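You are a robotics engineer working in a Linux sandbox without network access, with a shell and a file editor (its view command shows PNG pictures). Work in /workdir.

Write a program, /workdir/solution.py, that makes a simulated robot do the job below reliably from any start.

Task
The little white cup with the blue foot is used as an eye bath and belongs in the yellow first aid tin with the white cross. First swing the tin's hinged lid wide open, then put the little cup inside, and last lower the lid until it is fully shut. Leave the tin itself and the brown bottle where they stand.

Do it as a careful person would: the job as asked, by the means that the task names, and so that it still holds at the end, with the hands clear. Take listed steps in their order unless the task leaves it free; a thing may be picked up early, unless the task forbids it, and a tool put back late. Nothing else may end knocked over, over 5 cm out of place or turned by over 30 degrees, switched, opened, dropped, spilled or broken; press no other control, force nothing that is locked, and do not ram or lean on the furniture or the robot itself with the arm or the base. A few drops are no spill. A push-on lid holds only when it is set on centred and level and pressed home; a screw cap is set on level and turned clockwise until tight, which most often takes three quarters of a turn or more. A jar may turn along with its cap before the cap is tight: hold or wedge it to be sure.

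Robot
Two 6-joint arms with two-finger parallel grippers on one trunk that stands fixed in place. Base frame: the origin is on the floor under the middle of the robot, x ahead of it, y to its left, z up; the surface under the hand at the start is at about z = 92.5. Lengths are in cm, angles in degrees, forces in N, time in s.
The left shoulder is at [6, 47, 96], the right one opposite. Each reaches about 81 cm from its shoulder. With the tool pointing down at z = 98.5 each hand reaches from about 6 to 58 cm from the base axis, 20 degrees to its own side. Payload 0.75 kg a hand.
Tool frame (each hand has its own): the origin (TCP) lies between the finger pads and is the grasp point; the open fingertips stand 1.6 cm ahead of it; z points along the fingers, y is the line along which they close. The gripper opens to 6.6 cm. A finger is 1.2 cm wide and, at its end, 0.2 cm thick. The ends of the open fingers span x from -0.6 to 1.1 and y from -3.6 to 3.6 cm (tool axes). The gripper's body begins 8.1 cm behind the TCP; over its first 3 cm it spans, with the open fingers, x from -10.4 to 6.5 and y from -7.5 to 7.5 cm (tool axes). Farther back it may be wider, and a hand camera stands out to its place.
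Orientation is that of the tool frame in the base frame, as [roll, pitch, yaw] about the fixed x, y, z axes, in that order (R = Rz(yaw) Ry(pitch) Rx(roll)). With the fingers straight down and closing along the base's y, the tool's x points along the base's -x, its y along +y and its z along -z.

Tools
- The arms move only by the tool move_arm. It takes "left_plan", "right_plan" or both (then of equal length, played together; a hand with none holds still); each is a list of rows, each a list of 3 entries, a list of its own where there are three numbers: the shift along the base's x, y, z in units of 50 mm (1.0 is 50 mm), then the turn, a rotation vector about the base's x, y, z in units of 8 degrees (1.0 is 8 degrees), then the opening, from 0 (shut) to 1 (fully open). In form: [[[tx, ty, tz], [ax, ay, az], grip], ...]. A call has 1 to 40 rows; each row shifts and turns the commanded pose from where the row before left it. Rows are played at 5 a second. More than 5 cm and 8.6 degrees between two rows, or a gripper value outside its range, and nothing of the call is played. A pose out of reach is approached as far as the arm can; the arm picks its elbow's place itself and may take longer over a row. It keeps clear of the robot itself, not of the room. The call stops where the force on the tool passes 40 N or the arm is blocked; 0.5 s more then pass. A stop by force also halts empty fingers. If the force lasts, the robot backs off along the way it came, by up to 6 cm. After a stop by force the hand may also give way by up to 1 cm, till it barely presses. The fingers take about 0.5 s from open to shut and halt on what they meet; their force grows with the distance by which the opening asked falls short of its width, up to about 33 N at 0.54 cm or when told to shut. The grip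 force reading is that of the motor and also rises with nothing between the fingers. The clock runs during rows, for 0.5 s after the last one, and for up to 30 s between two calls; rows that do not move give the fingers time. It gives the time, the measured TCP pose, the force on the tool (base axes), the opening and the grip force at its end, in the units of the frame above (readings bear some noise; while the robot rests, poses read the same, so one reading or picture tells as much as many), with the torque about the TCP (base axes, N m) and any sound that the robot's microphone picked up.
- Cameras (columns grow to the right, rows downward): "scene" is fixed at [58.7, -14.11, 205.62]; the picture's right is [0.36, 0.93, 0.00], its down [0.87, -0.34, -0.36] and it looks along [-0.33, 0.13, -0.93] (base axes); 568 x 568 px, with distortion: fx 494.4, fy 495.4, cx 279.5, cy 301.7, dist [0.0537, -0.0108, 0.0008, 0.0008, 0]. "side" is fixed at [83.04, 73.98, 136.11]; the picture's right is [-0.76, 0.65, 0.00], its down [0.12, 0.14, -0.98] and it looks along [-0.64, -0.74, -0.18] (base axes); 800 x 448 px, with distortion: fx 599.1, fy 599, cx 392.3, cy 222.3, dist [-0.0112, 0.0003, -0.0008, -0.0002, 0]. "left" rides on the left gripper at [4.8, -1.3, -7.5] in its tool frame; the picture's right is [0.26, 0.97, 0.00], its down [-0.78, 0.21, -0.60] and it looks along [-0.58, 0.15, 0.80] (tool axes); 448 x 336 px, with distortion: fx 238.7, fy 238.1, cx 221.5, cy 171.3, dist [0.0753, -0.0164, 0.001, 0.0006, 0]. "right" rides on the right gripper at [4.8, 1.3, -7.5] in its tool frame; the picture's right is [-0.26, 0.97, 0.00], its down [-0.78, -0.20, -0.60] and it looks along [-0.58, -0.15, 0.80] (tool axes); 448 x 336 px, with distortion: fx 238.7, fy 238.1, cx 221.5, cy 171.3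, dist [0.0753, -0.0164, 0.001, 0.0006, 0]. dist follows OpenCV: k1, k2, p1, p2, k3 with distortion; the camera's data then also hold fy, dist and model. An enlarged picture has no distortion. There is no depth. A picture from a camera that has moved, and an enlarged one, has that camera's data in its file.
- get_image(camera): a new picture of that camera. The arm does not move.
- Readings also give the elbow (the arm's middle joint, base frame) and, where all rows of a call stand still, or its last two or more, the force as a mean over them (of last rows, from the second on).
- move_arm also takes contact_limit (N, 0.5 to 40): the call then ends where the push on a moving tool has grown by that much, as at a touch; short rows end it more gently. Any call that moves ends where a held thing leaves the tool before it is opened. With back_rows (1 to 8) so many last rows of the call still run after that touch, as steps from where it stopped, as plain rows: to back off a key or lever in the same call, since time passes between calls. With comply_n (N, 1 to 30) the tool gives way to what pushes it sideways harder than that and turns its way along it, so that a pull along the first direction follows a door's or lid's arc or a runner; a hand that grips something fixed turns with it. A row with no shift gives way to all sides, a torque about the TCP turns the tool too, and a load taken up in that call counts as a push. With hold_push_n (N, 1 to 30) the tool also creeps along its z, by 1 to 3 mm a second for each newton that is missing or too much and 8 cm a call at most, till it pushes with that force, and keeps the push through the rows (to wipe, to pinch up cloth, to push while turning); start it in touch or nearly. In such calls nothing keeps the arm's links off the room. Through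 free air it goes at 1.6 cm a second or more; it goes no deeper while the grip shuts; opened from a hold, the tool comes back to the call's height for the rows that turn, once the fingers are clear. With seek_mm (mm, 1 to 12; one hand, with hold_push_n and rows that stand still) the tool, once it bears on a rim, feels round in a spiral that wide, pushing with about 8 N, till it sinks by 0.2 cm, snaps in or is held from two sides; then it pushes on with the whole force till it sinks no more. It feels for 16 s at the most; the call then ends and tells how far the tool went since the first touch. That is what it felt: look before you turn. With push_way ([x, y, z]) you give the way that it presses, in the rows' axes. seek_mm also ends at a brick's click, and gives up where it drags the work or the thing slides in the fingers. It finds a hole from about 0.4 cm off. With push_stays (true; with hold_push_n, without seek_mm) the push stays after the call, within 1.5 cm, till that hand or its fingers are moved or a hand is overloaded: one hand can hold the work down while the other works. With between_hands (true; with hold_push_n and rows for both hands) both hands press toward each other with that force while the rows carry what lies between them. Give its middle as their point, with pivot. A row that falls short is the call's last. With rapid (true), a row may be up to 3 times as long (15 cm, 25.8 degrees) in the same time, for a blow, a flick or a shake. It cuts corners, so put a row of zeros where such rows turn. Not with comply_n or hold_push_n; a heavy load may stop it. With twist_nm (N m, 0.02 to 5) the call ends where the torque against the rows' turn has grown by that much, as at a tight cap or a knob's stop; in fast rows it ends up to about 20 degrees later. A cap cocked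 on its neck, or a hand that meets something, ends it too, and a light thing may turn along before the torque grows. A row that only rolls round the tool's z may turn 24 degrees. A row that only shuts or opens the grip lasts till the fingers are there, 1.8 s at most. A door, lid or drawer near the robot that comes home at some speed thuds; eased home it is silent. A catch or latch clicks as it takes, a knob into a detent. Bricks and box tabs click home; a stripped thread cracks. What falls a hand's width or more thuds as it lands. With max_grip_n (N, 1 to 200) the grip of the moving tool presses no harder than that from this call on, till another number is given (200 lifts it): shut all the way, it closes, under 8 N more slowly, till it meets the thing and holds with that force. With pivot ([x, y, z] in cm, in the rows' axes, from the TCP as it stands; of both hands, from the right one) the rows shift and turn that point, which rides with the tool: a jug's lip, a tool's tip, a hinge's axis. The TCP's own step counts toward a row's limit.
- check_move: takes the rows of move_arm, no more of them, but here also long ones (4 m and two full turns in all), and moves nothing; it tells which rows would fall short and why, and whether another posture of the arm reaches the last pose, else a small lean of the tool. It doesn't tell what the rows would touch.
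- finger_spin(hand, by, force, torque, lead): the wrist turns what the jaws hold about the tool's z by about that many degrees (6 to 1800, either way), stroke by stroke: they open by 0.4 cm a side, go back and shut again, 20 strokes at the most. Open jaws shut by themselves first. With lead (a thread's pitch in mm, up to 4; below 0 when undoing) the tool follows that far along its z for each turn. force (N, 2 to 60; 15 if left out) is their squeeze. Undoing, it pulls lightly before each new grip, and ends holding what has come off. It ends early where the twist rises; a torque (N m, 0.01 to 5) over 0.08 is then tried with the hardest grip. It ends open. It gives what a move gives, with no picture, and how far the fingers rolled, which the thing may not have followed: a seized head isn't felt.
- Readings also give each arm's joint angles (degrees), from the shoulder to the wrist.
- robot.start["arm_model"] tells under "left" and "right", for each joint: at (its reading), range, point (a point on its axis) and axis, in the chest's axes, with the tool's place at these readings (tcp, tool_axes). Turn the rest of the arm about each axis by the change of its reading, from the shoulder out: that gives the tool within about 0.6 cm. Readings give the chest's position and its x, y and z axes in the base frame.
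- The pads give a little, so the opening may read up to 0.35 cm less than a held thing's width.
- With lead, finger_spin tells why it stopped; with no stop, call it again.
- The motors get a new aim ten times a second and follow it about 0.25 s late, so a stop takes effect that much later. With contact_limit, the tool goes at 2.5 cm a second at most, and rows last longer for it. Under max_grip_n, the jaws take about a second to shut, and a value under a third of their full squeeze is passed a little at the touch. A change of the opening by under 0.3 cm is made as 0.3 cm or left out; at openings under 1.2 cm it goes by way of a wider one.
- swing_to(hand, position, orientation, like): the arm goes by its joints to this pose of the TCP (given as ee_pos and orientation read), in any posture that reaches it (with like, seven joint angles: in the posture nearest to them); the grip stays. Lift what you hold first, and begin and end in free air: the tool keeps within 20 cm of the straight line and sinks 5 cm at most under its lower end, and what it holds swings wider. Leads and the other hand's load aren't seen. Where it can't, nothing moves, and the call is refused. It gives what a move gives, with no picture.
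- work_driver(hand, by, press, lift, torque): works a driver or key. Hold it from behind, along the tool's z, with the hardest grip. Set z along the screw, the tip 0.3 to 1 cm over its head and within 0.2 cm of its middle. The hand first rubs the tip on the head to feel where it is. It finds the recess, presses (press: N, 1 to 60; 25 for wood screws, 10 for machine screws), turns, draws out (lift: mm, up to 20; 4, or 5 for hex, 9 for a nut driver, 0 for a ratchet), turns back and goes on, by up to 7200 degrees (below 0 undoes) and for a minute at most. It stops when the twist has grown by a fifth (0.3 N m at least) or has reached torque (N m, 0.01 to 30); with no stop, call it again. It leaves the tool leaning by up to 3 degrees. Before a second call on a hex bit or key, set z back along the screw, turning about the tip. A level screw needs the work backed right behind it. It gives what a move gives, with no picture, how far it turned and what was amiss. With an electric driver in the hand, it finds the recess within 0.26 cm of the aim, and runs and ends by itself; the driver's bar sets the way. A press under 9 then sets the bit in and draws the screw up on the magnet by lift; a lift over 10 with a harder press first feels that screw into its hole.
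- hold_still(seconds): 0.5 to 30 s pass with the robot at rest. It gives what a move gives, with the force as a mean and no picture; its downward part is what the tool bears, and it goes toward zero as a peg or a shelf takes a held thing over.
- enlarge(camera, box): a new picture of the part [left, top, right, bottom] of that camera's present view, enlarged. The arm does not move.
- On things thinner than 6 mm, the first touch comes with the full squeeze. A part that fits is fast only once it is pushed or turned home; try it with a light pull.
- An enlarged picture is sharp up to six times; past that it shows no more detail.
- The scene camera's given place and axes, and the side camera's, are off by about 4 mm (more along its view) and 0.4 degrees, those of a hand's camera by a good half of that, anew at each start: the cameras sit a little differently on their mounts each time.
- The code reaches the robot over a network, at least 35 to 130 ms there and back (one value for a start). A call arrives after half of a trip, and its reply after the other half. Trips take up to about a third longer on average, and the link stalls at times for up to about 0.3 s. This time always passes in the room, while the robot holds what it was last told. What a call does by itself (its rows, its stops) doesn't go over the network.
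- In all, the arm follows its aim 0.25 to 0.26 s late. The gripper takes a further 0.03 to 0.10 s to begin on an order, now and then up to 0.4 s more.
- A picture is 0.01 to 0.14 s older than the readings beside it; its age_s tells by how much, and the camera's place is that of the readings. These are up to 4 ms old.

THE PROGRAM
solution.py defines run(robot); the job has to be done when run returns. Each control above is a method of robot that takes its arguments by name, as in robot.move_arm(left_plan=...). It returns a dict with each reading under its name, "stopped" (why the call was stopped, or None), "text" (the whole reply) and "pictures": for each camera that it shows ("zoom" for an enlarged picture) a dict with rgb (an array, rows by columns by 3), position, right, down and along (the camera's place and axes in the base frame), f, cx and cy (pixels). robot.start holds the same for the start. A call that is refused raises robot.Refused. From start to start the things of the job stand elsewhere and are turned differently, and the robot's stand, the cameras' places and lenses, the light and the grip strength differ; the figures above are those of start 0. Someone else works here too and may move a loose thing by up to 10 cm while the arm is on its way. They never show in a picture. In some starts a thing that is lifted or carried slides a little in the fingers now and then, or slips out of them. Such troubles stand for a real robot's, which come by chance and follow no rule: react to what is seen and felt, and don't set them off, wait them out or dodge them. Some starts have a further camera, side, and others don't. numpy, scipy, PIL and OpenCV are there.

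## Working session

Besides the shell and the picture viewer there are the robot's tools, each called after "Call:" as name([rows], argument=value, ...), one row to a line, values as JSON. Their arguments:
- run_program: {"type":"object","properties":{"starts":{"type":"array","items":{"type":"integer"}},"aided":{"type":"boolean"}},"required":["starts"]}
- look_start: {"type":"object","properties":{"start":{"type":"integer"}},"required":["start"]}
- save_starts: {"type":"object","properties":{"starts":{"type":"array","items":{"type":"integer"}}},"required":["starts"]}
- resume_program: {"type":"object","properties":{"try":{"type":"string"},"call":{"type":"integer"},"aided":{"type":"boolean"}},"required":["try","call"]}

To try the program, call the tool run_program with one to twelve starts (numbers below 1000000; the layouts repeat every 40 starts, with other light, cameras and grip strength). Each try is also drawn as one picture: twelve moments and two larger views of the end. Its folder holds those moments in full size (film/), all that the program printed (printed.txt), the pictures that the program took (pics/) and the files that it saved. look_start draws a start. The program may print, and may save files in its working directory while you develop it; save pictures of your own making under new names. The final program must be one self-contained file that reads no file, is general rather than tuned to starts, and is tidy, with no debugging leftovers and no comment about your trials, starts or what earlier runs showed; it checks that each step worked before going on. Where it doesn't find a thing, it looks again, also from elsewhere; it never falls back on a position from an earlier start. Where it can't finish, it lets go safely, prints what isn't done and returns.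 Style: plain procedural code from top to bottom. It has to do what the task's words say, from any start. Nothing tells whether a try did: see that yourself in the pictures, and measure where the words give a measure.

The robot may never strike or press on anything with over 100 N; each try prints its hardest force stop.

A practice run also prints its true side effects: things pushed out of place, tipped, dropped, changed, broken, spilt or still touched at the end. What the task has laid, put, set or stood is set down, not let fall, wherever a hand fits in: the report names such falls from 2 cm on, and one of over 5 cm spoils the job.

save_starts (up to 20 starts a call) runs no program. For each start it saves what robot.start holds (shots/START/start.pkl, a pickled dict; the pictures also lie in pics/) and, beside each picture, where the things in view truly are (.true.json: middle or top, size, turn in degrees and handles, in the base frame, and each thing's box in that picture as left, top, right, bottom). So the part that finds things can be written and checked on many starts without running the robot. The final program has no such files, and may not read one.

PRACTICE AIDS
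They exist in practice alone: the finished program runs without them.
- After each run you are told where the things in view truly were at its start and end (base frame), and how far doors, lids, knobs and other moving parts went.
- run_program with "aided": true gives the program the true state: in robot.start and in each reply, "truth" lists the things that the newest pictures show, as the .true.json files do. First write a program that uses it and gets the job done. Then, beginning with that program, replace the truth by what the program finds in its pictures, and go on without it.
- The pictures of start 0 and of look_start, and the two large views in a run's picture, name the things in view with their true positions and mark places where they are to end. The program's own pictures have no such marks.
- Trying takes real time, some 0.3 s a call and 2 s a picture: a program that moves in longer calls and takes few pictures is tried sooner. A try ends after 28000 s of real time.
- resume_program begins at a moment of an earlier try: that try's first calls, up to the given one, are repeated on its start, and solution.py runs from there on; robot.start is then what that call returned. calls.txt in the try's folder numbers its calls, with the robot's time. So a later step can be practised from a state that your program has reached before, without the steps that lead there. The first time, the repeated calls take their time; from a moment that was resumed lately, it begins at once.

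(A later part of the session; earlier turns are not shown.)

```bash
cd /workdir && cat rp.py t7.py t8.py t5.py t6.py; cat p.sh mont.py; ls runs | tail -40
```

```text
# replay helper: rebuild (rig, room, view) at a logged picture
from calib import *
SHOWN=[]
def SHOW(view, model, numbers, share, count, cov, name): SHOWN.append((view, model, numbers, share, count, cov, name))
import calib; calib.SHOW=SHOW
_mv=calib.make_view
def mv(p):
    v=_mv(p); v['pic']=p; return v
calib.make_view=mv
class R:
    def __init__(s,f): s.f=f
    def get_image(s,camera): return s.f
    def enlarge(s,**k): return s.f
def load(run): return pickle.load(open(f'runs/{run}/log.pkl','rb'))
def at(L,call):
    f=[f for f in L['fits'] if f['call']==call][0]
    rig,room,stack=pickle.loads(pickle.dumps(f['state']))
    rig['robot']=R(f); rig['reading']=f['reading']
    room['clutter']=BACK_OF_COUNTER - MAP_CORNER[0] - np.indices(MAP_SIZE, np.float32)[0]
    return rig,room,f
def pic(k=-1,s=2):
    view, model, numbers,*_=SHOWN[k]
    return draw(view['pic'],view,model(numbers),s)
from rp import *
import re,sys,glob
ims=[];lab=[]
for run in sorted(glob.glob('runs/019_*')):
    run=run[5:]; txt=open(f'runs/{run}/log.txt').read(); ms=list(re.finditer(r"pick_cup RAISED the cup isn't where.*#(\d+)",txt))
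    if ms: L=load(run)
    for m in ms:
        rig,room,f=at(L,int(m.group(1))); hand=list(f['pictures'])[0]; view=calib.look(rig,hand)
        t=[x['centre'] for x in f['truth'] if x['name']=='egg cup']
        print(run,m.group(1),room['cup'],t)
        ims.append(draw(view['pic'],view,cup_layers(view,cup_parts(*cup_frame(room['cup']))),1)); lab.append(run[9:]+' '+m.group(1))
mont(ims,5,'v/m.png',0.62,lab)
from rp import *
import re,sys,glob
def cands(view, spots):
    centre, depth = pixels(view, spots + 3.3 * UP)
    scale = (view["focal"][0] / np.maximum(depth, 5.0))[:, None, None]
    inner = centre[:, None] + scale * np.vstack([ring(0.7, 4), ring(1.6, 8)])
    rim, outer = (centre[:, None] + scale * ring(radius, 16) for radius in (2.0, 3.8))
    around = shown_values(view, "pale", outer)
    scores = shown_values(view, "pale", inner).mean(axis=1) - np.percentile(around, (50, 75), axis=1).mean(axis=0)
    bright = shown_values(view, "light", rim).max(axis=1) > np.median(shown_values(view, "light", outer), axis=1) - 0.45
    scores[~bright | (np.percentile(around, 25, axis=1) > 0.55) | (depth < 5)
           | (shown_share(view, inner) < 0.6) | (shown_share(view, outer) < 0.4)] = 0
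    out=[]
    for spot, sc in best_spots(spots, scores, 0.17, 3):
        best=(-9,)
        for heading, lean in [(0, 0)] + [(heading, LYING) for heading in range(0, 360, 45)]:
            def model(n):
                return [(cup_parts(*cup_frame(np.r_[n, lean])), view["pale"], view["hidden"])]
            cup, share, count, _ = fit_outlines(view, model, [spot[0], spot[1], heading], [1.5, 1.5, 25], search_spans(view, spot, 1.5)[::2])
            cup = np.r_[cup, lean]
            merit = cup_likeness(view, cup_parts(*cup_frame(cup))) + (0.0 if lean else 0.08)
            if merit>best[0]: best=(merit,share,count,cup,sc)
        out.append(best)
    return out
if __name__=='__main__':
  last=None
  for run in sorted(glob.glob('runs/019_*')):
    run=run[5:]; L=load(run); seen=set(); cup=None; last=None
    for f in L['fits']:
        for x in f['truth'] or []:
            if x['name']=='egg cup': cup=x
        if 'survey' not in f['state'][2]: continue
        cam=list(f['pictures'])[0]; rig,room,_=at(L,f['call'])
        if room['tin'] is None: continue
        if cam=='zoom':
            view=calib.make_view(f['pictures']['zoom']); hide_robot(view,f['reading'])
        else: view=calib.look(rig,cam)
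        key=(cam,tuple(cup['centre']),tuple(view['centre'].round(-2)),tuple(view['place'].round(-1)),room['lid']>50)
        if key in seen: continue
        seen.add(key)
        spots=counter_spots(0.6); spots=spots[box_distance(into_tin(room['tin'], spots + UP), BODY) > 1.5]
        for m,sh,c,cp,sc in cands(view,spots):
            true=length(cp[:2]-cup['centre'][:2])<4.5
            if m>0.45 or true: print('TRUE ' if true else 'false',cam,run[9:],f['call'],f'merit {m:.2f} share {sh:.2f} n {c} sc {sc:.2f}',cp,cup.get('tilt'))
        if cam=="zoom" and last is not None: assert np.allclose(view['axes'],last['axes'],atol=2e-3) or print('axes differ')==None
        if cam=='scene': last=view
from rp import *
import re,sys,glob
ims=[];lab=[]
for run in sorted(glob.glob('runs/019_*'))+['runs/017_start8','runs/017_start19','runs/017_start33']:
    run=run[5:]; L=load(run)
    for f in L['fits']:
        if 'zoom' in f['pictures'] and f['state'][1]['cup carried'] and 'survey' in f['state'][2]:
            p=f['pictures']['zoom']; room=f['state'][1]; view=calib.make_view(p)
            c=pixels(view,from_tin(room['tin'],[[0,0,10]]))[0][0]
            if np.abs(c-np.array(p['rgb'].shape[1::-1])/2).max()<120:
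                ims.append(cv2.resize(p['rgb'][:,:,::-1],(330,330))); lab.append(f"{run[9:]} {f['call']}"); 
                break
mont(ims,5,'v/m.png',0.85,lab)
import re,glob,sys,cv2
from mont import mont
ims=[];lab=[]
for run in sorted(glob.glob('runs/'+sys.argv[1]+'_*')):
    ls=open(run+'/log.txt').read().split('\n')
    for i,l in enumerate(ls):
        if 'RAISED' in l and ('hand camera' in l or "isn't as" in l):
            f=[x for x in ls[max(0,i-4):i] if 'FIT' in x][-1]; n=int(f.split()[1])
            print(run[5:],l[:14],f[:130]); ims.append(glob.glob(f'{run}/fit{n:02d}_*')[0]); lab.append(run[14:]+' '+str(n))
mont(ims,4,'v/m.png',0.78,lab)
#!/bin/bash
# p.sh run [from to]
grep -v -e "None stops so far" -e '^ plan_staging' runs/$1/log.txt | sed -e 's/np.float64//g; s/array//g; s/ cpu [0-9]*//; s/(the readings are.*//; s/  */ /g' | cut -c1-170 | sed -n "${2:-1},${3:-\$}p"
import sys,cv2,numpy as np
def mont(files,cols,out,scale=1.0,labels=None):
    ims=[cv2.imread(f) if isinstance(f,str) else f for f in files]
    h=max(i.shape[0] for i in ims);w=max(i.shape[1] for i in ims)
    rows=(len(ims)+cols-1)//cols
    M=np.zeros((rows*h,cols*w,3),np.uint8)
    for k,i in enumerate(ims):
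        i=i.copy()
        if labels: cv2.putText(i,str(labels[k]),(5,25),0,0.8,(255,0,255),2)
        M[k//cols*h:k//cols*h+i.shape[0],k%cols*w:k%cols*w+i.shape[1]]=i
    if scale!=1: M=cv2.resize(M,None,fx=scale,fy=scale,interpolation=cv2.INTER_AREA)
    cv2.imwrite(out,M)
if __name__=='__main__':
    mont(sys.argv[4:],int(sys.argv[2]),sys.argv[1],float(sys.argv[3]),[f.split('/')[-1][:-4] for f in sys.argv[4:]])
003_start7
003_start8
004_start0
005_start19
006_start19
008_start24
009_start24
010_start21
010_start24
011_start14
011_start19
011_start24
011_start8
012_start19
013_start19
014_start14
015_start19
016_start0
017_start1
017_start19
017_start33
017_start8
018_start8
019_start40
019_start41
019_start42
019_start46
019_start51
019_start54
019_start63
019_start65
019_start69
019_start70
019_start75
019_start77
```

```bash
cd /workdir && grep -n "" runs/019_start51/log.txt | sed -n 1,400p | cut -c1-210 | awk -F: '$1>=60'
```

```text
60:    NOTE 141.7 stopped in row 8 (right hand): the held thing left the tool; the commanded pose is now the measured one stopped in row 8 (right hand): the held thing left the tool; the commanded pose is now t
61:travel RAISED the cup slipped out of the fingers t=141.7 #105 
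62:set_cup_down RAISED the cup slipped out of the fingers t=141.7 #105 
63:Trouble: the cup slipped out of the fingers
64: travel t=148.5 #107 +2 cpu 1 right off 0.37 at [ 30.01 -47.02 115.83] hpr(-166,90,-166)
65: set_gap t=150.3 #108 +1 cpu 0 6.6
66:  FIT 12 find [ 42.98  13.34 471.87  99.85   0.01  -0.01  -0.  ] share 0.83 125/151 sd [0.2 0.2 0.4 0.6 0.1 0.1 0.1] #109
67:    inside 0.0
68:survey t=150.3 #111 +3 cpu 4 tin [ 42.98  13.34 471.87] lid 99.8 cup [ 71.28 -21.06  -2.18   0.  ] inside False bottle [ 65.41 -14.12] spots 49
69: plan_carrying t=150.3 #111 +0 cpu 21 cost 14.1 right w0.6 p40 s8 spin 60 seats 3 [49.48 15.94 99.9 ]
70: plan_staging t=150.3 #111 +0 cpu 2 offset [-16.    -1.07   2.27] room 10.7
71: travel t=183.0 #113 +2 cpu 1 right off 0.18 at [ 49.61 -25.76 105.44] hpr(51,40,-10)
72:pick_cup RAISED the cup isn't where it was seen t=183.0 #114 
73:Trouble: the cup isn't where it was seen
74: plan_staging t=183.0 #114 +0 cpu 2 offset [ 0.04 -0.    0.  ] room 10.5
75: creep t=185.4 #115 +1 cpu 0 off 0.20 at [ 49.61 -25.79 105.27] hpr(51,40,-10)
76: travel t=192.5 #117 +2 cpu 1 right off 0.44 at [ 30.01 -47.02 115.83] hpr(-166,90,-166)
77:  FIT 13 find [ 42.98  13.33 471.92  99.88   0.01  -0.01   0.  ] share 0.83 126/151 sd [0.2 0.2 0.4 0.6 0.1 0.1 0.1] #118
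78:    inside 0.0
79: plan_look t=192.5 #119 +0 cpu 0 cost 0.1 left [ 41.34  21.36 121.48] hpr(-60,45,-180)
80: travel t=202.6 #121 +2 cpu 1 left off 0.30 at [ 41.34  21.36 121.48] hpr(-60,45,-180)
81:  FIT 14 tin [ 0.75 -1.26 -1.44 -0.44 -0.56 -0.26 99.74] share 0.88 90/106 40/41 59/71 sd [0.6 0.5 0.4 0.5 0.4 0.2 0.9] #122
82:    inside 0.14876033
83: plan_look t=202.6 #122 +0 cpu 0 cost 0.0 right [ 37.91 -26.53 124.57] hpr(75,60,135)
84: travel t=212.6 #124 +2 cpu 0 left off 0.41 at [ 30.01  47.01 115.83] hpr(-180,90,-180)
85: travel t=219.3 #126 +2 cpu 1 right off 0.16 at [ 37.91 -26.53 124.57] hpr(75,60,135)
86:  FIT 15 tin [ 0.    0.    0.    0.    0.    0.   99.88] share 0.00 0/0 0/0 sd [3.5 3.5 3.5 1.2 1.2 1.  1. ] #127
87:survey t=219.3 #127 +8 cpu 8 tin [ 42.98  13.33 471.92] lid 99.9 cup [ 37.23 -28.06 245.98  85.6 ] inside False bottle [ 65.4 -14.1] spots 49
88: plan_carrying t=219.3 #127 +0 cpu 22 cost 6.5 right w0.6 p40 s-3 spin 0 seats 3 [49.48 15.95 99.9 ]
89: plan_staging t=219.3 #127 +0 cpu 1 offset [ 0.46 -0.48  2.2 ] room 5.0
90: travel t=250.4 #129 +2 cpu 1 right off 0.12 at [ 33.15 -33.01 103.59] hpr(63,54,180)
91:  FIT 16 cup [ 0.79  1.08 -3.48 -0.68  0.06 -0.35] share 0.84 46/49 19/27 sd [1.5 2.1 1.3 0.9 0.7 0.4] #130
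92: set_gap t=252.3 #131 +1 cpu 0 2.7
93: creep t=256.8 #137 +6 cpu 0 off 0.12 at [ 33.75 -30.46  98.14] hpr(63,54,180)
94:  FIT 17 cup [ 1.78  1.78 -4.82 -0.71  0.7  -0.36] share 0.82 64/69 3/11 sd [1.3 2.2 1.  0.7 0.5 0.3] #138
95: creep t=260.7 #143 +5 cpu 0 off 0.22 at [ 34.69 -28.65  95.29] hpr(63,54,180)
96:  FIT 18 cup [ 2.29  2.5  -5.57 -0.87  0.96 -0.36] share 0.73 66/79 3/15 sd [1.3 2.  0.6 0.6 0.4 0.3] #144
97: creep t=262.3 #146 +2 cpu 0 off 0.12 at [ 34.69 -28.65  95.29] hpr(63,54,180)
98:    TRUE egg cup (36.9, -25.4, 94.6, 87) #147
99: set_gap t=263.9 #147 +1 cpu 0 0.46
100:    TRUE egg cup (36.9, -25.3, 98.1, 86) #150
101: creep t=267.0 #151 +4 cpu 0 off 0.12 at [ 34.69 -28.65 100.29] hpr(63,54,180)
102:    TRUE egg cup (36.7, -25.4, 99.7, 87) #152
103:  FIT 19 grip [-0.63  2.31  0.18 -0.02 -0.14] share 0.88 63/68 13/18 sd [0.8 0.4 0.1 0.  0. ] #152
104: plan_staging t=267.0 #152 +0 cpu 1 offset [ 0.01 -0.    0.01] room 5.1
105: creep t=269.5 #153 +1 cpu 0 off 0.16 at [ 34.75 -28.58 100.3 ] hpr(62,54,180)
106:pick_cup t=269.5 #153 +22 cpu 26 
107: plan_lowering t=269.5 #153 +0 cpu 3 cost 6.1 [ 2.99 16.19 -3.86 -5.25  0.75 -6.89 -0.15 -0.15] foot [ 36.49  10.72 100.88]
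108: plan_staging t=269.5 #153 +0 cpu 1 offset [-13.28  -4.45  -1.32] room 7.7
109:    TRUE egg cup (24.4, 5.9, 110.4, 25) #154
110:    TRUE egg cup (24.2, 6.0, 110.6, 27) #155
111: travel t=283.5 #155 +2 cpu 0 right off 0.53 at [ 22.26   4.23 113.9 ] hpr(16,29,0)
112:  FIT 20 grip [16.51  2.41 -0.31 -0.04  0.32] share 0.73 47/64 15/23 sd [1.2 0.8 0.1 0.  0.1] #156
113:  FIT 21 tin [ 1.36  0.98 -2.34 -0.33 -0.81  0.44 99.64] share 0.98 50/51 0/0 sd [0.7 1.5 1.6 0.5 0.9 0.7 0.9] #156
114:    TRUE egg cup (27.8, 7.0, 111.4, 27) #158
115:    TRUE egg cup (31.6, 8.4, 111.9, 28) #160
116:    TRUE egg cup (35.2, 9.4, 112.7, 28) #162
117: creep t=290.0 #163 +7 cpu 0 off 0.19 at [ 35.55   8.68 116.22] hpr(16,29,0)
118:  FIT 22 grip [ 0.03  0.25  0.   -0.    0.  ] share 0.75 45/65 21/23 sd [0.4 0.3 0.  0.  0. ] #164
119:  FIT 23 tin [ 1.7   0.83 -1.59 -0.32 -0.65  0.46 99.88] share 1.00 8/8 0/0 sd [1.1 2.1 1.7 0.7 1.  0.9 1. ] #164
120:set_cup_down RAISED the hand camera doesn't show the tin where it was seen t=290.0 #164 
121:Trouble: the hand camera doesn't show the tin where it was seen
122: plan_staging t=290.0 #164 +0 cpu 1 offset [-10.73  -9.13  -2.46] room 5.0
123:    TRUE egg cup (36.0, 9.0, 110.3, 27) #165
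124:    TRUE egg cup (31.6, 5.5, 111.9, 28) #168
125:    TRUE egg cup (28.2, 2.1, 111.1, 27) #170
126: creep t=297.2 #171 +7 cpu 0 off 0.21 at [ 24.83  -0.3  113.66] hpr(16,29,-0)
127: plan_lowering t=297.2 #171 +0 cpu 5 cost 2.0 [12.2  34.12  0.04 -0.01  0.1  -0.03 -0.   -0.01] foot [42.   -8.   92.55]
128: plan_staging t=297.2 #171 +0 cpu 1 offset [ 0.01 -0.   -0.02] room 6.0
129:    TRUE egg cup (41.8, -8.6, 104.5, 4) #172
130:    TRUE egg cup (42.2, -8.2, 103.6, 3) #173
131: travel t=309.6 #173 +2 cpu 1 right off 0.30 at [ 43.01  -9.99 107.27] hpr(43,55,14)
132:    TRUE egg cup (42.0, -8.1, 100.9, 3) #177
133:  FIT 24 grip [ 0.84  0.89 -0.03 -0.09  0.38] share 0.93 63/69 18/18 sd [0.8 0.4 0.  0.  0. ] #180
134: creep t=315.9 #182 +2 cpu 0 off 0.17 at [ 43.05 -10.07 100.57] hpr(45,56,15)
135:  FIT 25 grip [-0.18  0.01  0.02 -0.01  0.01] share 0.94 65/70 19/19 sd [0.4 0.3 0.  0.  0. ] #183
136:    TRUE egg cup (42.1, -8.0, 96.6, 4) #184
137:    TRUE egg cup (42.1, -8.0, 96.3, 4) #185
138:    TRUE egg cup (42.1, -8.0, 96.2, 4) #186
139:    TRUE egg cup (42.1, -8.1, 95.9, 4) #187
140:    TRUE egg cup (42.1, -8.0, 95.6, 4) #188
141:    TRUE egg cup (42.1, -8.0, 95.5, 4) #189
142:    TRUE egg cup (42.1, -8.1, 95.2, 4) #190
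143:    TRUE egg cup (42.1, -8.0, 95.2, 4) #191
144:    TRUE egg cup (42.2, -8.0, 95.2, 4) #192
145:    TRUE egg cup (42.2, -8.0, 95.3, 5) #193
146:    TRUE egg cup (42.3, -8.0, 95.3, 5) #194
147:    heights [100.28 100.07  99.9   99.66  99.35  99.17  98.97  98.97  98.96  98.96  98.96]
148:    TRUE egg cup (42.2, -8.0, 95.3, 5) #195
149:    TRUE egg cup (42.1, -7.9, 95.1, 0) #196
150:PUT right w0.6 p40 s-3 c2.0 cup z 95.3 tilt 5 off [  5.9 -17.9] roll tilts [None, None, None] -> cup z 95.1 tilt 0 off [  5.8 -17.8] roll tilts [None, None, None]
151: set_gap t=333.6 #196 +1 cpu 0 2.25
152: creep t=341.2 #206 +10 cpu 0 off 0.19 at [ 43.06 -10.07 105.19] hpr(45,56,15)
153: plan_staging t=341.2 #206 +0 cpu 1 offset [ 0.04 -0.   -0.04] room 5.5
154: creep t=343.3 #207 +1 cpu 0 off 0.22 at [ 43.07  -9.99 105.3 ] hpr(45,56,16)
155:set_cup_down t=343.3 #207 +34 cpu 9 
156: travel t=350.2 #209 +2 cpu 0 right off 0.54 at [ 30.01 -47.02 115.83] hpr(-166,90,-166)
157: set_gap t=351.8 #210 +1 cpu 0 6.6
158:  FIT 26 find [ 43.08  13.29 472.17 -19.33   0.    -0.    -0.  ] share 0.71 136/191 sd [0.2 0.2 0.3 0.6 0.1 0.1 0.1] #211
159: plan_look t=351.8 #211 +0 cpu 0 cost 0.0 left [ 45.9   32.92 112.67] hpr(-105,45,-0)
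160: travel t=360.7 #213 +2 cpu 1 left off 0.13 at [ 45.9   32.92 112.67] hpr(-105,45,-0)
161:  FIT 27 tin [ -0.02  -1.44  -0.83  -0.33  -0.86  -0.23 102.2 ] share 0.88 107/122 67/75 0/0 sd [0.6 0.5 0.3 0.3 0.3 0.3 2.4] #214
162:survey t=360.7 #215 +5 cpu 6 tin [ 43.08  13.29 472.17] lid 102.2 cup [42.53 -7.01  2.85  0.  ] inside False bottle [ 65.41 -14.11] spots 37
163: plan_carrying t=360.7 #215 +0 cpu 22 cost 6.3 right w0.6 p40 s-3 spin 10 seats 3 [49.56 15.93 99.9 ]
164: plan_staging t=360.7 #215 +0 cpu 1 offset [-0.79  0.06  0.2 ] room 5.0
165: travel t=394.0 #217 +2 cpu 0 left off 0.18 at [ 30.01  47.01 115.83] hpr(-180,90,-180)
166: travel t=401.7 #219 +2 cpu 0 right off 0.20 at [ 36.32 -10.57 103.41] hpr(15,40,4)
167:  FIT 28 cup [ 2.03  1.56 -1.77 -0.93 -0.03  0.31] share 0.93 52/59 14/14 sd [0.7 1.  2.3 0.4 0.8 0.4] #220
168: set_gap t=404.0 #221 +1 cpu 0 2.7
169: creep t=410.9 #230 +9 cpu 0 off 0.15 at [ 40.06  -9.82 100.65] hpr(15,40,4)
170:  FIT 29 cup [ 2.14  2.09 -1.69 -1.15  0.04 -0.02] share 0.93 64/70 11/11 sd [0.5 0.7 2.4 0.4 0.7 0.3] #231
171: creep t=414.8 #236 +5 cpu 0 off 0.15 at [42.65 -9.11 98.4 ] hpr(15,40,4)
172:  FIT 30 cup [ 2.47  2.02 -1.41 -1.19  0.23 -0.04] share 0.80 58/77 18/18 sd [0.4 0.5 2.4 0.3 0.6 0.2] #237
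173: creep t=415.6 #238 +1 cpu 0 off 0.17 at [42.65 -9.11 98.4 ] hpr(15,40,4)
174:    TRUE egg cup (42.3, -7.9, 95.1, 1) #239
175: set_gap t=417.2 #239 +1 cpu 0 0.53
176:    TRUE egg cup (43.4, -10.6, 95.1, 0) #242
177:    NOTE 420.2 stopped in row 1 (right hand): the held thing left the tool; the commanded pose is now the measured one stopped in row 1 (right hand): the held thing left the tool; the commanded pose is now 
178:creep RAISED the cup slipped out of the fingers t=420.2 #242 
179:pick_cup RAISED the cup slipped out of the fingers t=420.2 #242 
180:Trouble: the cup slipped out of the fingers
181: plan_staging t=420.2 #242 +0 cpu 1 offset [ 0.21 -1.5  -0.37] room 5.0
182: creep t=422.1 #243 +1 cpu 0 off 1.02 at [ 42.96 -10.47 103.3 ] hpr(15,39,5)
183: travel t=430.2 #245 +2 cpu 0 right off 0.42 at [ 30.01 -47.02 115.83] hpr(-166,90,-166)
184: set_gap t=431.9 #246 +1 cpu 0 6.6
185:  FIT 31 find [ 42.98  13.33 471.85  99.83   0.01  -0.01  -0.  ] share 0.78 117/150 sd [0.2 0.2 0.4 0.6 0.1 0.1 0.1] #247
186:    inside 0.0
187:survey t=431.9 #249 +3 cpu 3 tin [ 42.98  13.33 471.85] lid 99.8 cup [43.77 -9.71 -0.94  0.  ] inside False bottle [ 65.41 -14.09] spots 41
188: plan_carrying t=431.9 #249 +0 cpu 25 cost 7.0 right w0.6 p40 s-3 spin 60 seats 3 [49.48 15.93 99.9 ]
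189: plan_staging t=431.9 #249 +0 cpu 1 offset [-0.68 -0.56  0.13] room 5.0
190: travel t=468.1 #251 +2 cpu 1 right off 0.26 at [ 41.97 -16.69 103.35] hpr(62,40,4)
191:  FIT 32 cup [ 1.39  1.42 -0.82 -1.13 -0.59 -0.46] share 0.98 52/52 1/3 sd [1.4 1.1 2.4 0.8 0.5 0.5] #252
192: set_gap t=469.9 #253 +1 cpu 0 2.7
193: creep t=475.6 #260 +7 cpu 0 off 0.15 at [ 44.1  -13.43 100.65] hpr(62,40,4)
194:  FIT 33 cup [ 1.94  1.8  -0.37 -1.45 -0.26 -0.22] share 0.88 59/66 9/13 sd [1.  0.7 2.4 0.8 0.4 0.4] #261
195: creep t=479.5 #266 +5 cpu 0 off 0.09 at [ 45.38 -11.07  98.4 ] hpr(62,40,4)
196:  FIT 34 cup [ 2.75  2.08 -0.02 -1.55  0.05  0.01] share 0.78 63/77 12/19 sd [0.8 0.5 2.3 0.6 0.3 0.2] #267
197: creep t=480.4 #268 +1 cpu 0 off 0.13 at [ 45.38 -11.07  98.4 ] hpr(62,40,4)
198:    TRUE egg cup (43.4, -10.6, 95.2, 1) #269
199: set_gap t=482.0 #269 +1 cpu 0 0.35
200:creep RAISED the cup slipped out of the fingers t=483.5 #271 
201:pick_cup RAISED the cup slipped out of the fingers t=483.5 #271 
202:Trouble: the cup slipped out of the fingers
203: plan_staging t=483.5 #271 +0 cpu 1 offset [-0.01  0.04 -0.02] room 6.5
204:    NOTE 485.6 stopped in row 1 (right hand): the held thing left the tool; the commanded pose is now the measured one stopped in row 1 (right hand): the held thing left the tool; the commanded pose is now 
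205:creep RAISED the right arm was stopped (stopped in row 1 (right hand): the held thing left the tool; the commanded pose is now the measured one) t=485.6 #272 
206:Trouble: the right arm was stopped (stopped in row 1 (right hand): the held thing left the tool; the commanded pose is now the measured one)
207:    TRUE egg cup (44.2, -10.8, 95.1, 0) #273
208: travel t=493.1 #274 +2 cpu 0 right off 0.43 at [ 30.01 -47.02 115.83] hpr(-166,90,-166)
209: set_gap t=494.8 #275 +1 cpu 0 6.59
210:  FIT 35 find [ 42.99  13.33 471.89  99.85   0.01  -0.01  -0.  ] share 0.80 122/151 sd [0.2 0.2 0.4 0.6 0.1 0.1 0.1] #276
211:    inside 0.0
212:survey t=494.8 #278 +3 cpu 3 tin [ 42.99  13.33 471.89] lid 99.9 cup [44.57 -9.98 -0.03  0.  ] inside False bottle [ 65.4  -14.09] spots 42
213: plan_carrying t=494.8 #278 +0 cpu 24 cost 7.0 right w0.6 p40 s-3 spin 90 seats 3 [49.48 15.94 99.9 ]
214: plan_staging t=494.8 #278 +0 cpu 1 offset [-0.1  -0.58  0.33] room 5.0
215: travel t=531.2 #280 +2 cpu 1 right off 0.18 at [ 46.79 -16.65 103.55] hpr(92,40,4)
216:  FIT 36 cup [ 0.29  0.87 -0.2  -1.19 -3.1  -0.07] share 0.51 23/45 0/0 sd [1.8 2.4 2.7 0.9 1.  0.9] #281
217: set_gap t=533.0 #282 +1 cpu 0 2.69
218: creep t=540.6 #292 +10 cpu 0 off 0.21 at [ 46.76 -13.01 100.65] hpr(92,40,4)
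219:  FIT 37 cup [ 0.62  0.31  0.6  -1.16 -1.63 -0.67] share 0.54 29/64 11/14 sd [1.4 0.8 2.8 1.  0.6 0.5] #293
220: creep t=552.2 #308 +15 cpu 0 off 0.44 at [ 46.65 -10.33  98.4 ] hpr(92,40,4)
221:    TRUE egg cup (44.3, -10.3, 95.1, 1) #309
222:  FIT 38 cup [ 1.62  0.78  1.27 -1.62 -1.18 -0.14] share 0.29 23/78 4/14 sd [1.4 0.8 2.6 0.7 0.5 0.4] #309
223:pick_cup RAISED the cup isn't as it was seen t=552.2 #309 
224:Trouble: the cup isn't as it was seen
225: plan_staging t=552.2 #309 +0 cpu 1 offset [ 3.42  0.51 13.25] room 7.2
226: creep t=560.0 #317 +8 cpu 0 off 0.64 at [ 50.16  -9.69 112.05] hpr(92,40,4)
227:    TRUE egg cup (44.3, -10.3, 95.1, 0) #318
228: travel t=567.6 #319 +2 cpu 1 right off 0.13 at [ 30.01 -47.02 115.83] hpr(-166,90,-166)
229: set_gap t=569.1 #320 +1 cpu 0 6.59
230:  FIT 39 find [ 42.98  13.34 471.83  99.83   0.01  -0.01  -0.  ] share 0.80 120/151 sd [0.2 0.2 0.4 0.6 0.1 0.1 0.1] #321
231:    inside 0.0
232:survey t=569.1 #323 +3 cpu 3 tin [ 42.98  13.34 471.83] lid 99.8 cup [44.71 -9.4  -0.07  0.  ] inside False bottle [ 65.41 -14.11] spots 39
233: plan_carrying t=569.1 #323 +0 cpu 16 cost 7.0 right w0.6 p40 s-3 spin 350 seats 3 [49.48 15.94 99.9 ]
234: plan_staging t=569.1 #323 +0 cpu 1 offset [-2.04 -1.14 -0.6 ] room 5.0
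235: travel t=595.5 #325 +2 cpu 0 right off 0.26 at [ 36.27 -11.77 102.61] hpr(-8,40,4)
236:  FIT 40 cup [ 1.5   0.96 -0.71 -0.68  0.32  0.42] share 0.81 36/51 23/23 sd [0.7 1.1 2.3 0.4 0.9 0.5] #326
237: set_gap t=597.4 #327 +1 cpu 0 2.69
238: creep t=603.5 #335 +8 cpu 0 off 0.10 at [ 41.35 -11.04 100.65] hpr(-8,40,4)
239:  FIT 41 cup [ 2.15  1.65 -1.26 -1.    0.21  0.11] share 0.84 58/70 11/12 sd [0.5 0.8 2.1 0.2 0.7 0.3] #336
240: creep t=607.5 #341 +5 cpu 0 off 0.06 at [ 44.01 -11.39  98.4 ] hpr(-8,40,4)
241:  FIT 42 cup [ 2.33  1.79 -1.09 -1.06  0.3  -0.01] share 0.77 56/78 15/15 sd [0.3 0.6 2.  0.1 0.6 0.2] #342
242: creep t=611.4 #347 +5 cpu 0 off 0.17 at [ 44.01 -11.39  98.4 ] hpr(-8,40,4)
243:    TRUE egg cup (44.3, -10.2, 95.1, 1) #348
244: set_gap t=613.0 #348 +1 cpu 0 0.62
245:    TRUE egg cup (44.5, -10.0, 98.5, 3) #351
246: creep t=616.0 #352 +4 cpu 0 off 0.08 at [ 44.01 -11.39 103.4 ] hpr(-8,40,4)
247:    TRUE egg cup (44.5, -10.3, 100.1, 3) #353
248:  FIT 43 grip [ 2.18  2.42 -0.05 -0.   -0.11] share 0.78 47/66 21/21 sd [0.6 0.3 0.1 0.  0. ] #353
249: plan_staging t=616.0 #353 +0 cpu 1 offset [ 0.44 -1.19  1.02] room 5.0
250: creep t=618.2 #354 +1 cpu 0 off 0.72 at [ 44.46 -12.52 104.42] hpr(-7,40,4)
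251:pick_cup t=618.2 #354 +27 cpu 19 
252: plan_lowering t=618.2 #354 +0 cpu 3 cost 6.7 [  2.99  15.18  -5.47  -4.81   0.87 -19.52   0.09  -0.08] foot [ 36.48  10.73 101.02]
253: plan_staging t=618.2 #354 +0 cpu 1 offset [-11.76  -0.35  -1.07] room 5.0
254:    TRUE egg cup (24.5, 9.3, 111.2, 22) #355
255:    TRUE egg cup (24.3, 9.5, 110.5, 22) #356
256: travel t=629.7 #356 +2 cpu 0 right off 0.32 at [ 22.46   8.   113.75] hpr(15,17,1)
257:  FIT 44 grip [ 0.39  1.43  0.04 -0.06  0.02] share 0.70 43/68 19/20 sd [0.6 0.4 0.1 0.  0. ] #357
258:  FIT 45 tin [ 0.78  1.45  1.15  0.19  0.62  0.1  99.64] share 0.98 49/51 0/0 sd [0.9 0.8 1.1 0.7 0.7 0.5 0.9] #357
259:    TRUE egg cup (28.0, 9.6, 111.2, 23) #359
260:    TRUE egg cup (31.5, 9.7, 112.0, 23) #361
261:    TRUE egg cup (34.9, 9.9, 112.4, 23) #363
262: creep t=636.0 #364 +7 cpu 0 off 0.14 at [ 34.21   8.34 115.82] hpr(15,17,1)
263:  FIT 46 grip [-0.02 -0.03  0.    0.   -0.  ] share 0.33 21/67 8/20 sd [0.5 0.4 0.  0.  0. ] #365
264:  FIT 47 tin [ 0.78  1.45  1.15  0.19  0.62  0.1  99.83] share 0.00 0/4 0/0 sd [1.5 1.4 1.6 0.9 0.9 0.7 1. ] #365
265:set_cup_down RAISED the hand camera doesn't show the tin where it was seen t=636.0 #365 
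266:Trouble: the hand camera doesn't show the tin where it was seen
267: plan_staging t=636.0 #365 +0 cpu 1 offset [-1.63  0.26  1.31] room 4.9
268: creep t=638.4 #366 +1 cpu 0 off 0.32 at [ 32.64   8.57 117.25] hpr(16,17,1)
269: plan_lowering t=638.4 #366 +0 cpu 3 cost -6.0 [   3.75 -236.36    0.03   -0.01    0.1     0.02   -0.03   -0.  ] foot [ 39.   -20.    92.55]
270: plan_staging t=638.4 #366 +0 cpu 1 offset [-0.01 -0.   -0.01] room 7.5
271:    TRUE egg cup (39.0, -20.0, 105.3, 4) #367
272:    TRUE egg cup (39.4, -19.9, 104.6, 3) #369
273: travel t=653.3 #369 +3 cpu 0 right off 0.34 at [ 40.96 -19.06 106.92] hpr(130,42,9)
274:    TRUE egg cup (39.2, -19.8, 101.1, 3) #378
275:  FIT 48 grip [-0.65 -0.13  0.03 -0.13  0.08] share 0.73 49/71 17/20 sd [0.8 0.5 0.1 0.  0.1] #380
276: creep t=662.9 #382 +2 cpu 0 off 0.08 at [ 41.09 -18.97  99.91] hpr(129,42,9)
277:  FIT 49 grip [-0.03  0.04 -0.01  0.03 -0.01] share 0.68 49/71 15/20 sd [0.4 0.3 0.  0.  0. ] #383
278:    TRUE egg cup (39.3, -19.7, 97.1, 3) #384
279:    TRUE egg cup (39.3, -19.7, 96.8, 4) #385
280:    TRUE egg cup (39.3, -19.7, 96.6, 4) #386
281:    TRUE egg cup (39.3, -19.7, 96.4, 4) #387
282:    TRUE egg cup (39.3, -19.7, 96.1, 4) #388
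283:    TRUE egg cup (39.4, -19.7, 95.8, 4) #389
284:    TRUE egg cup (39.4, -19.7, 95.6, 4) #390
285:    TRUE egg cup (39.3, -19.7, 95.4, 4) #391
286:    TRUE egg cup (39.3, -19.7, 95.2, 4) #392
287:    TRUE egg cup (39.4, -19.7, 95.2, 4) #394
288:    TRUE egg cup (39.4, -19.6, 95.3, 5) #395
289:    heights [99.58 99.29 99.09 98.78 98.53 98.18 98.04 97.8  97.66 97.65 97.64 97.61 97.57]
290:    TRUE egg cup (38.7, -20.1, 95.1, 0) #398
291:PUT right w0.6 p40 s-3 c-6.0 cup z 95.3 tilt 5 off [  3.1 -29.5] roll tilts [None, None, None] -> cup z 95.1 tilt 0 off [  2.4 -30. ] roll tilts [None, None, None]
292: set_gap t=683.1 #398 +1 cpu 0 2.64
293: creep t=692.9 #411 +13 cpu 0 off 0.13 at [ 41.06 -19.   104.5 ] hpr(129,42,9)
294: plan_staging t=692.9 #411 +0 cpu 1 offset [0.07 0.05 0.22] room 5.0
295: creep t=695.1 #412 +1 cpu 0 off 0.09 at [ 41.21 -18.97 104.65] hpr(129,41,9)
296:set_cup_down t=695.1 #412 +44 cpu 7 
297: travel t=703.1 #414 +2 cpu 1 right off 0.50 at [ 30.01 -47.02 115.83] hpr(-166,90,-166)
298: set_gap t=704.6 #415 +1 cpu 0 6.6
299:  FIT 50 find [ 43.1   13.3  472.17 -19.36   0.    -0.    -0.  ] share 0.74 143/191 sd [0.2 0.2 0.3 0.6 0.1 0.1 0.1] #416
300: plan_look t=704.6 #416 +0 cpu 0 cost 0.0 left [ 45.92  32.93 112.67] hpr(-105,45,-0)
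301: travel t=713.4 #418 +2 cpu 0 left off 0.14 at [ 45.92  32.93 112.67] hpr(-105,45,-0)
302:  FIT 51 tin [ -0.47  -1.21  -0.77  -0.48  -1.1    0.02 101.87] share 0.90 110/122 69/75 0/0 sd [0.5 0.5 0.3 0.3 0.3 0.3 2.2] #419
303:survey t=713.4 #420 +5 cpu 6 tin [ 43.1   13.3  472.17] lid 101.9 cup [ 39.16 -19.17   1.85   0.  ] inside False bottle [ 65.41 -14.11] spots 40
304: plan_carrying t=713.4 #420 +0 cpu 25 cost 6.4 right w0.6 p40 s-3 spin 0 seats 3 [49.58 15.94 99.9 ]
305: plan_staging t=713.4 #420 +0 cpu 1 offset [-0.86  0.38  0.11] room 5.0
306: travel t=750.5 #422 +2 cpu 0 left off 0.20 at [ 30.01  47.01 115.83] hpr(-180,90,-180)
307: travel t=757.2 #424 +2 cpu 0 right off 0.17 at [ 32.3  -21.32 103.33] hpr(4,40,4)
308:  FIT 52 cup [ 2.09  1.16 -1.62 -0.67 -0.    0.46] share 0.93 52/57 17/17 sd [0.6 1.1 2.3 0.4 0.9 0.5] #425
309: set_gap t=759.3 #426 +1 cpu 0 2.7
310: creep t=765.4 #434 +8 cpu 0 off 0.09 at [ 36.21 -21.46 100.65] hpr(4,40,4)
311:  FIT 53 cup [ 2.31  1.86 -1.81 -0.97 -0.01  0.11] share 0.90 63/71 10/10 sd [0.5 0.7 2.2 0.3 0.7 0.3] #435
312: creep t=769.3 #440 +5 cpu 0 off 0.13 at [ 38.89 -21.26  98.4 ] hpr(4,40,4)
313:  FIT 54 cup [ 2.46  1.82 -1.19 -1.03  0.23  0.03] share 0.84 65/80 13/14 sd [0.3 0.6 2.1 0.2 0.6 0.2] #441
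314: creep t=772.5 #445 +4 cpu 0 off 0.08 at [ 38.89 -21.26  98.4 ] hpr(4,40,4)
315:    TRUE egg cup (38.7, -20.0, 95.2, 2) #446
316: set_gap t=774.0 #446 +1 cpu 0 0.42
317:    TRUE egg cup (38.7, -19.9, 98.5, 2) #449
318: creep t=777.0 #450 +4 cpu 0 off 0.17 at [ 38.89 -21.26 103.4 ] hpr(4,40,4)
319:    TRUE egg cup (38.7, -19.8, 100.2, 2) #451
320:  FIT 55 grip [ 1.45 -0.94  0.15  0.01 -0.08] share 0.89 56/65 18/18 sd [0.5 0.3 0.1 0.  0. ] #451
321: plan_staging t=777.0 #451 +0 cpu 1 offset [-0.01  0.01  0.98] room 5.0
322: creep t=779.2 #452 +1 cpu 0 off 0.11 at [ 38.98 -21.14 104.33] hpr(5,40,4)
323:pick_cup t=779.2 #452 +28 cpu 29 
324: plan_lowering t=779.2 #452 +0 cpu 3 cost 5.5 [ 2.94 16.21 -4.57 -3.21  0.75 -7.06  0.02 -0.58] foot [ 36.62  10.66 100.85]
325: plan_staging t=779.2 #452 +0 cpu 1 offset [-13.69  -4.33  -1.3 ] room 8.0
326:    TRUE egg cup (22.7, 5.4, 111.2, 10) #453
327:    TRUE egg cup (22.8, 5.3, 110.6, 9) #454
328: travel t=789.2 #454 +2 cpu 0 right off 0.49 at [ 22.11   3.7  113.88] hpr(15,30,-1)
329:  FIT 56 grip [-1.72 -0.02 -0.01 -0.01  0.13] share 0.76 49/71 17/17 sd [0.7 0.4 0.1 0.  0. ] #455
330:  FIT 57 tin [  2.22   1.    -1.25  -0.5    0.12   0.5  101.71] share 0.94 46/50 0/0 sd [0.8 1.5 1.7 0.6 1.  0.8 1. ] #455
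331:    TRUE egg cup (26.4, 6.3, 110.9, 9) #457
332:    TRUE egg cup (29.6, 7.4, 111.9, 10) #459
333:    TRUE egg cup (32.9, 8.6, 112.3, 10) #461
334:    TRUE egg cup (36.3, 9.5, 112.9, 11) #463
335: creep t=796.7 #463 +8 cpu 0 off 0.22 at [ 35.8    8.03 116.18] hpr(15,30,-1)
336:  FIT 58 grip [ 1.6   1.21 -0.03 -0.02 -0.03] share 0.76 50/69 16/17 sd [0.7 0.4 0.1 0.  0. ] #464
337:  FIT 59 tin [  2.53   0.92  -0.79  -0.5    0.19   0.48 101.87] share 1.00 7/7 0/0 sd [1.2 1.8 1.8 0.8 1.1 1.  1. ] #464
338:set_cup_down RAISED the hand camera doesn't show the tin where it was seen t=796.7 #464 
339:Trouble: the hand camera doesn't show the tin where it was seen
340: plan_staging t=796.7 #464 +0 cpu 1 offset [-9.34 -5.67 -1.13] room 5.0
341:    TRUE egg cup (32.7, 7.0, 113.3, 11) #467
342:    TRUE egg cup (28.8, 4.9, 112.0, 11) #469
343: creep t=803.0 #470 +6 cpu 0 off 0.17 at [ 26.54   2.22 114.94] hpr(16,29,-1)
344: plan_lowering t=803.0 #470 +0 cpu 4 cost 6.0 [  3.98 121.1    0.02   0.02   0.1   -0.16   0.03  -0.01] foot [39.   -8.   92.55]
345: plan_staging t=803.0 #470 +0 cpu 1 offset [-0.01 -0.   -0.01] room 7.5
346:    TRUE egg cup (38.5, -9.0, 106.2, 7) #471
347:    TRUE egg cup (39.4, -8.3, 105.2, 5) #472
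348:    TRUE egg cup (39.1, -8.0, 104.1, 5) #473
349: travel t=818.8 #473 +3 cpu 0 right off 0.50 at [ 40.94  -7.12 107.02] hpr(124,41,4)
350:    TRUE egg cup (39.3, -7.8, 101.2, 5) #480
351:  FIT 60 grip [ 1.23  1.69  0.02 -0.1   0.1 ] share 0.68 50/73 12/18 sd [0.8 0.4 0.1 0.  0. ] #483
352: creep t=834.4 #494 +11 cpu 0 off 0.13 at [ 40.99  -7.   100.04] hpr(125,42,7)
353:  FIT 61 grip [ 0.42  1.35  0.02 -0.01 -0.08] share 0.73 52/72 14/19 sd [0.8 0.4 0.1 0.  0. ] #495
354:    TRUE egg cup (39.3, -7.8, 97.6, 4) #496
355:    TRUE egg cup (39.4, -7.7, 97.5, 4) #497
356:    TRUE egg cup (39.4, -7.7, 97.3, 5) #498
357:    TRUE egg cup (39.4, -7.7, 97.1, 5) #499
358:    TRUE egg cup (39.4, -7.7, 96.7, 5) #500
359:    TRUE egg cup (39.4, -7.7, 96.6, 5) #501
360:    TRUE egg cup (39.4, -7.7, 96.1, 5) #502
361:    TRUE egg cup (39.4, -7.6, 96.0, 5) #503
362:    TRUE egg cup (39.4, -7.6, 95.9, 5) #504
363:    TRUE egg cup (39.4, -7.6, 95.5, 5) #505
364:    TRUE egg cup (39.4, -7.6, 95.3, 5) #506
365:    TRUE egg cup (39.5, -7.5, 95.3, 5) #508
366:    TRUE egg cup (39.5, -7.5, 95.3, 6) #509
367:    TRUE egg cup (39.5, -7.4, 95.3, 6) #511
368:    heights [100.05  99.98  99.79  99.57  99.22  99.1   98.64  98.54  98.41  98.06  97.87  97.81  97.73  97.7   97.7   97.67]
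369:    TRUE egg cup (39.4, -7.5, 95.3, 6) #512
370:    TRUE egg cup (38.7, -7.8, 95.1, 0) #513
371:PUT right w0.6 p40 s-3 c6.0 cup z 95.3 tilt 6 off [  3.1 -17.4] roll tilts [None, None, None] -> cup z 95.1 tilt 0 off [  2.4 -17.7] roll tilts [None, None, None]
372: set_gap t=858.7 #513 +1 cpu 0 2.38
373: creep t=868.0 #525 +12 cpu 0 off 0.18 at [ 41.02  -6.98 104.56] hpr(127,43,9)
374: plan_staging t=868.0 #525 +0 cpu 1 offset [ 0.01 -0.   -0.01] room 5.1
375: creep t=870.1 #526 +1 cpu 0 off 0.22 at [ 41.06  -7.   104.71] hpr(126,43,8)
376:set_cup_down t=870.1 #526 +54 cpu 8 
377: travel t=878.2 #528 +2 cpu 0 right off 0.26 at [ 30.01 -47.02 115.83] hpr(-166,90,-166)
378: set_gap t=879.8 #529 +1 cpu 0 6.57
379:  FIT 62 find [ 42.98  13.32 471.99  99.89   0.01  -0.01  -0.  ] share 0.77 116/151 sd [0.2 0.2 0.4 0.6 0.1 0.1 0.1] #530
380:survey t=879.8 #531 +3 cpu 3 tin [ 42.98  13.32 471.99] lid 99.9 cup [39.12 -6.93 -2.05  0.  ] inside False bottle [ 65.42 -14.08] spots 45
381: plan_carrying t=879.8 #531 +0 cpu 33 cost 4.3 left w0.6 p39 s-13 spin 340 seats 3 [49.48 15.94 99.9 ]
382: plan_staging t=879.8 #531 +0 cpu 1 offset [-0.81 -0.34 -0.09] room 5.0
383: travel t=922.5 #534 +3 cpu 1 left off 0.40 at [ 31.4   -8.13 102.98] hpr(-11,39,17)
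384:pick_cup RAISED the cup isn't where it was seen t=922.5 #535 
385:Trouble: the cup isn't where it was seen
386: plan_staging t=922.5 #535 +0 cpu 1 offset [-0.16 -0.09  0.29] room 5.0
387: creep t=924.8 #536 +1 cpu 0 off 0.21 at [ 31.24  -8.18 102.88] hpr(-11,39,17)
388: travel t=935.7 #539 +3 cpu 0 left off 0.22 at [ 30.01  47.01 115.83] hpr(-180,90,-180)
389:  FIT 63 find [ 42.99  13.32 471.98  99.91   0.01  -0.    -0.  ] share 0.74 111/151 sd [0.2 0.2 0.4 0.6 0.1 0.1 0.1] #540
390:survey t=935.7 #541 +3 cpu 3 tin [ 42.99  13.32 471.98] lid 99.9 cup [39.12 -6.93 -1.7   0.  ] inside False bottle [ 65.41 -14.09] spots 45
391: plan_carrying t=935.7 #541 +0 cpu 30 cost 4.3 left w4.7 p145 s-0 spin 180 seats 1 [39.   28.   92.45]
392: plan_staging t=935.7 #541 +0 cpu 1 offset [-1.09  0.21  0.76] room 5.0
393: travel t=978.6 #544 +3 cpu 1 left off 0.68 at [ 31.22  -6.52 101.96] hpr(-2,35,180)
394:  FIT 64 cup [ 0.73 -1.68 -0.29  0.38 -0.37  0.87] share 0.83 46/59 19/19 sd [0.8 1.2 2.1 0.4 0.9 0.5] #545
395: creep t=982.9 #550 +5 cpu 0 off 0.20 at [35.59 -6.83 98.91] hpr(-2,35,180)
396:  FIT 65 cup [ 0.94 -1.55 -0.68  0.24 -0.54  0.66] share 0.88 62/74 18/18 sd [0.7 0.8 2.  0.2 0.7 0.3] #551
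397: creep t=995.5 #567 +16 cpu 0 off 0.23 at [38.46 -6.91 96.9 ] hpr(-2,35,180)
398:  FIT 66 cup [ 0.65 -1.62 -1.12  0.22 -0.81  0.6 ] share 0.82 66/84 16/16 sd [0.6 0.5 2.  0.1 0.6 0.2] #568
399: creep t=998.8 #572 +4 cpu 0 off 0.06 at [38.46 -6.91 96.9 ] hpr(-2,35,180)
400:    TRUE egg cup (38.7, -7.9, 95.1, 0) #573
```

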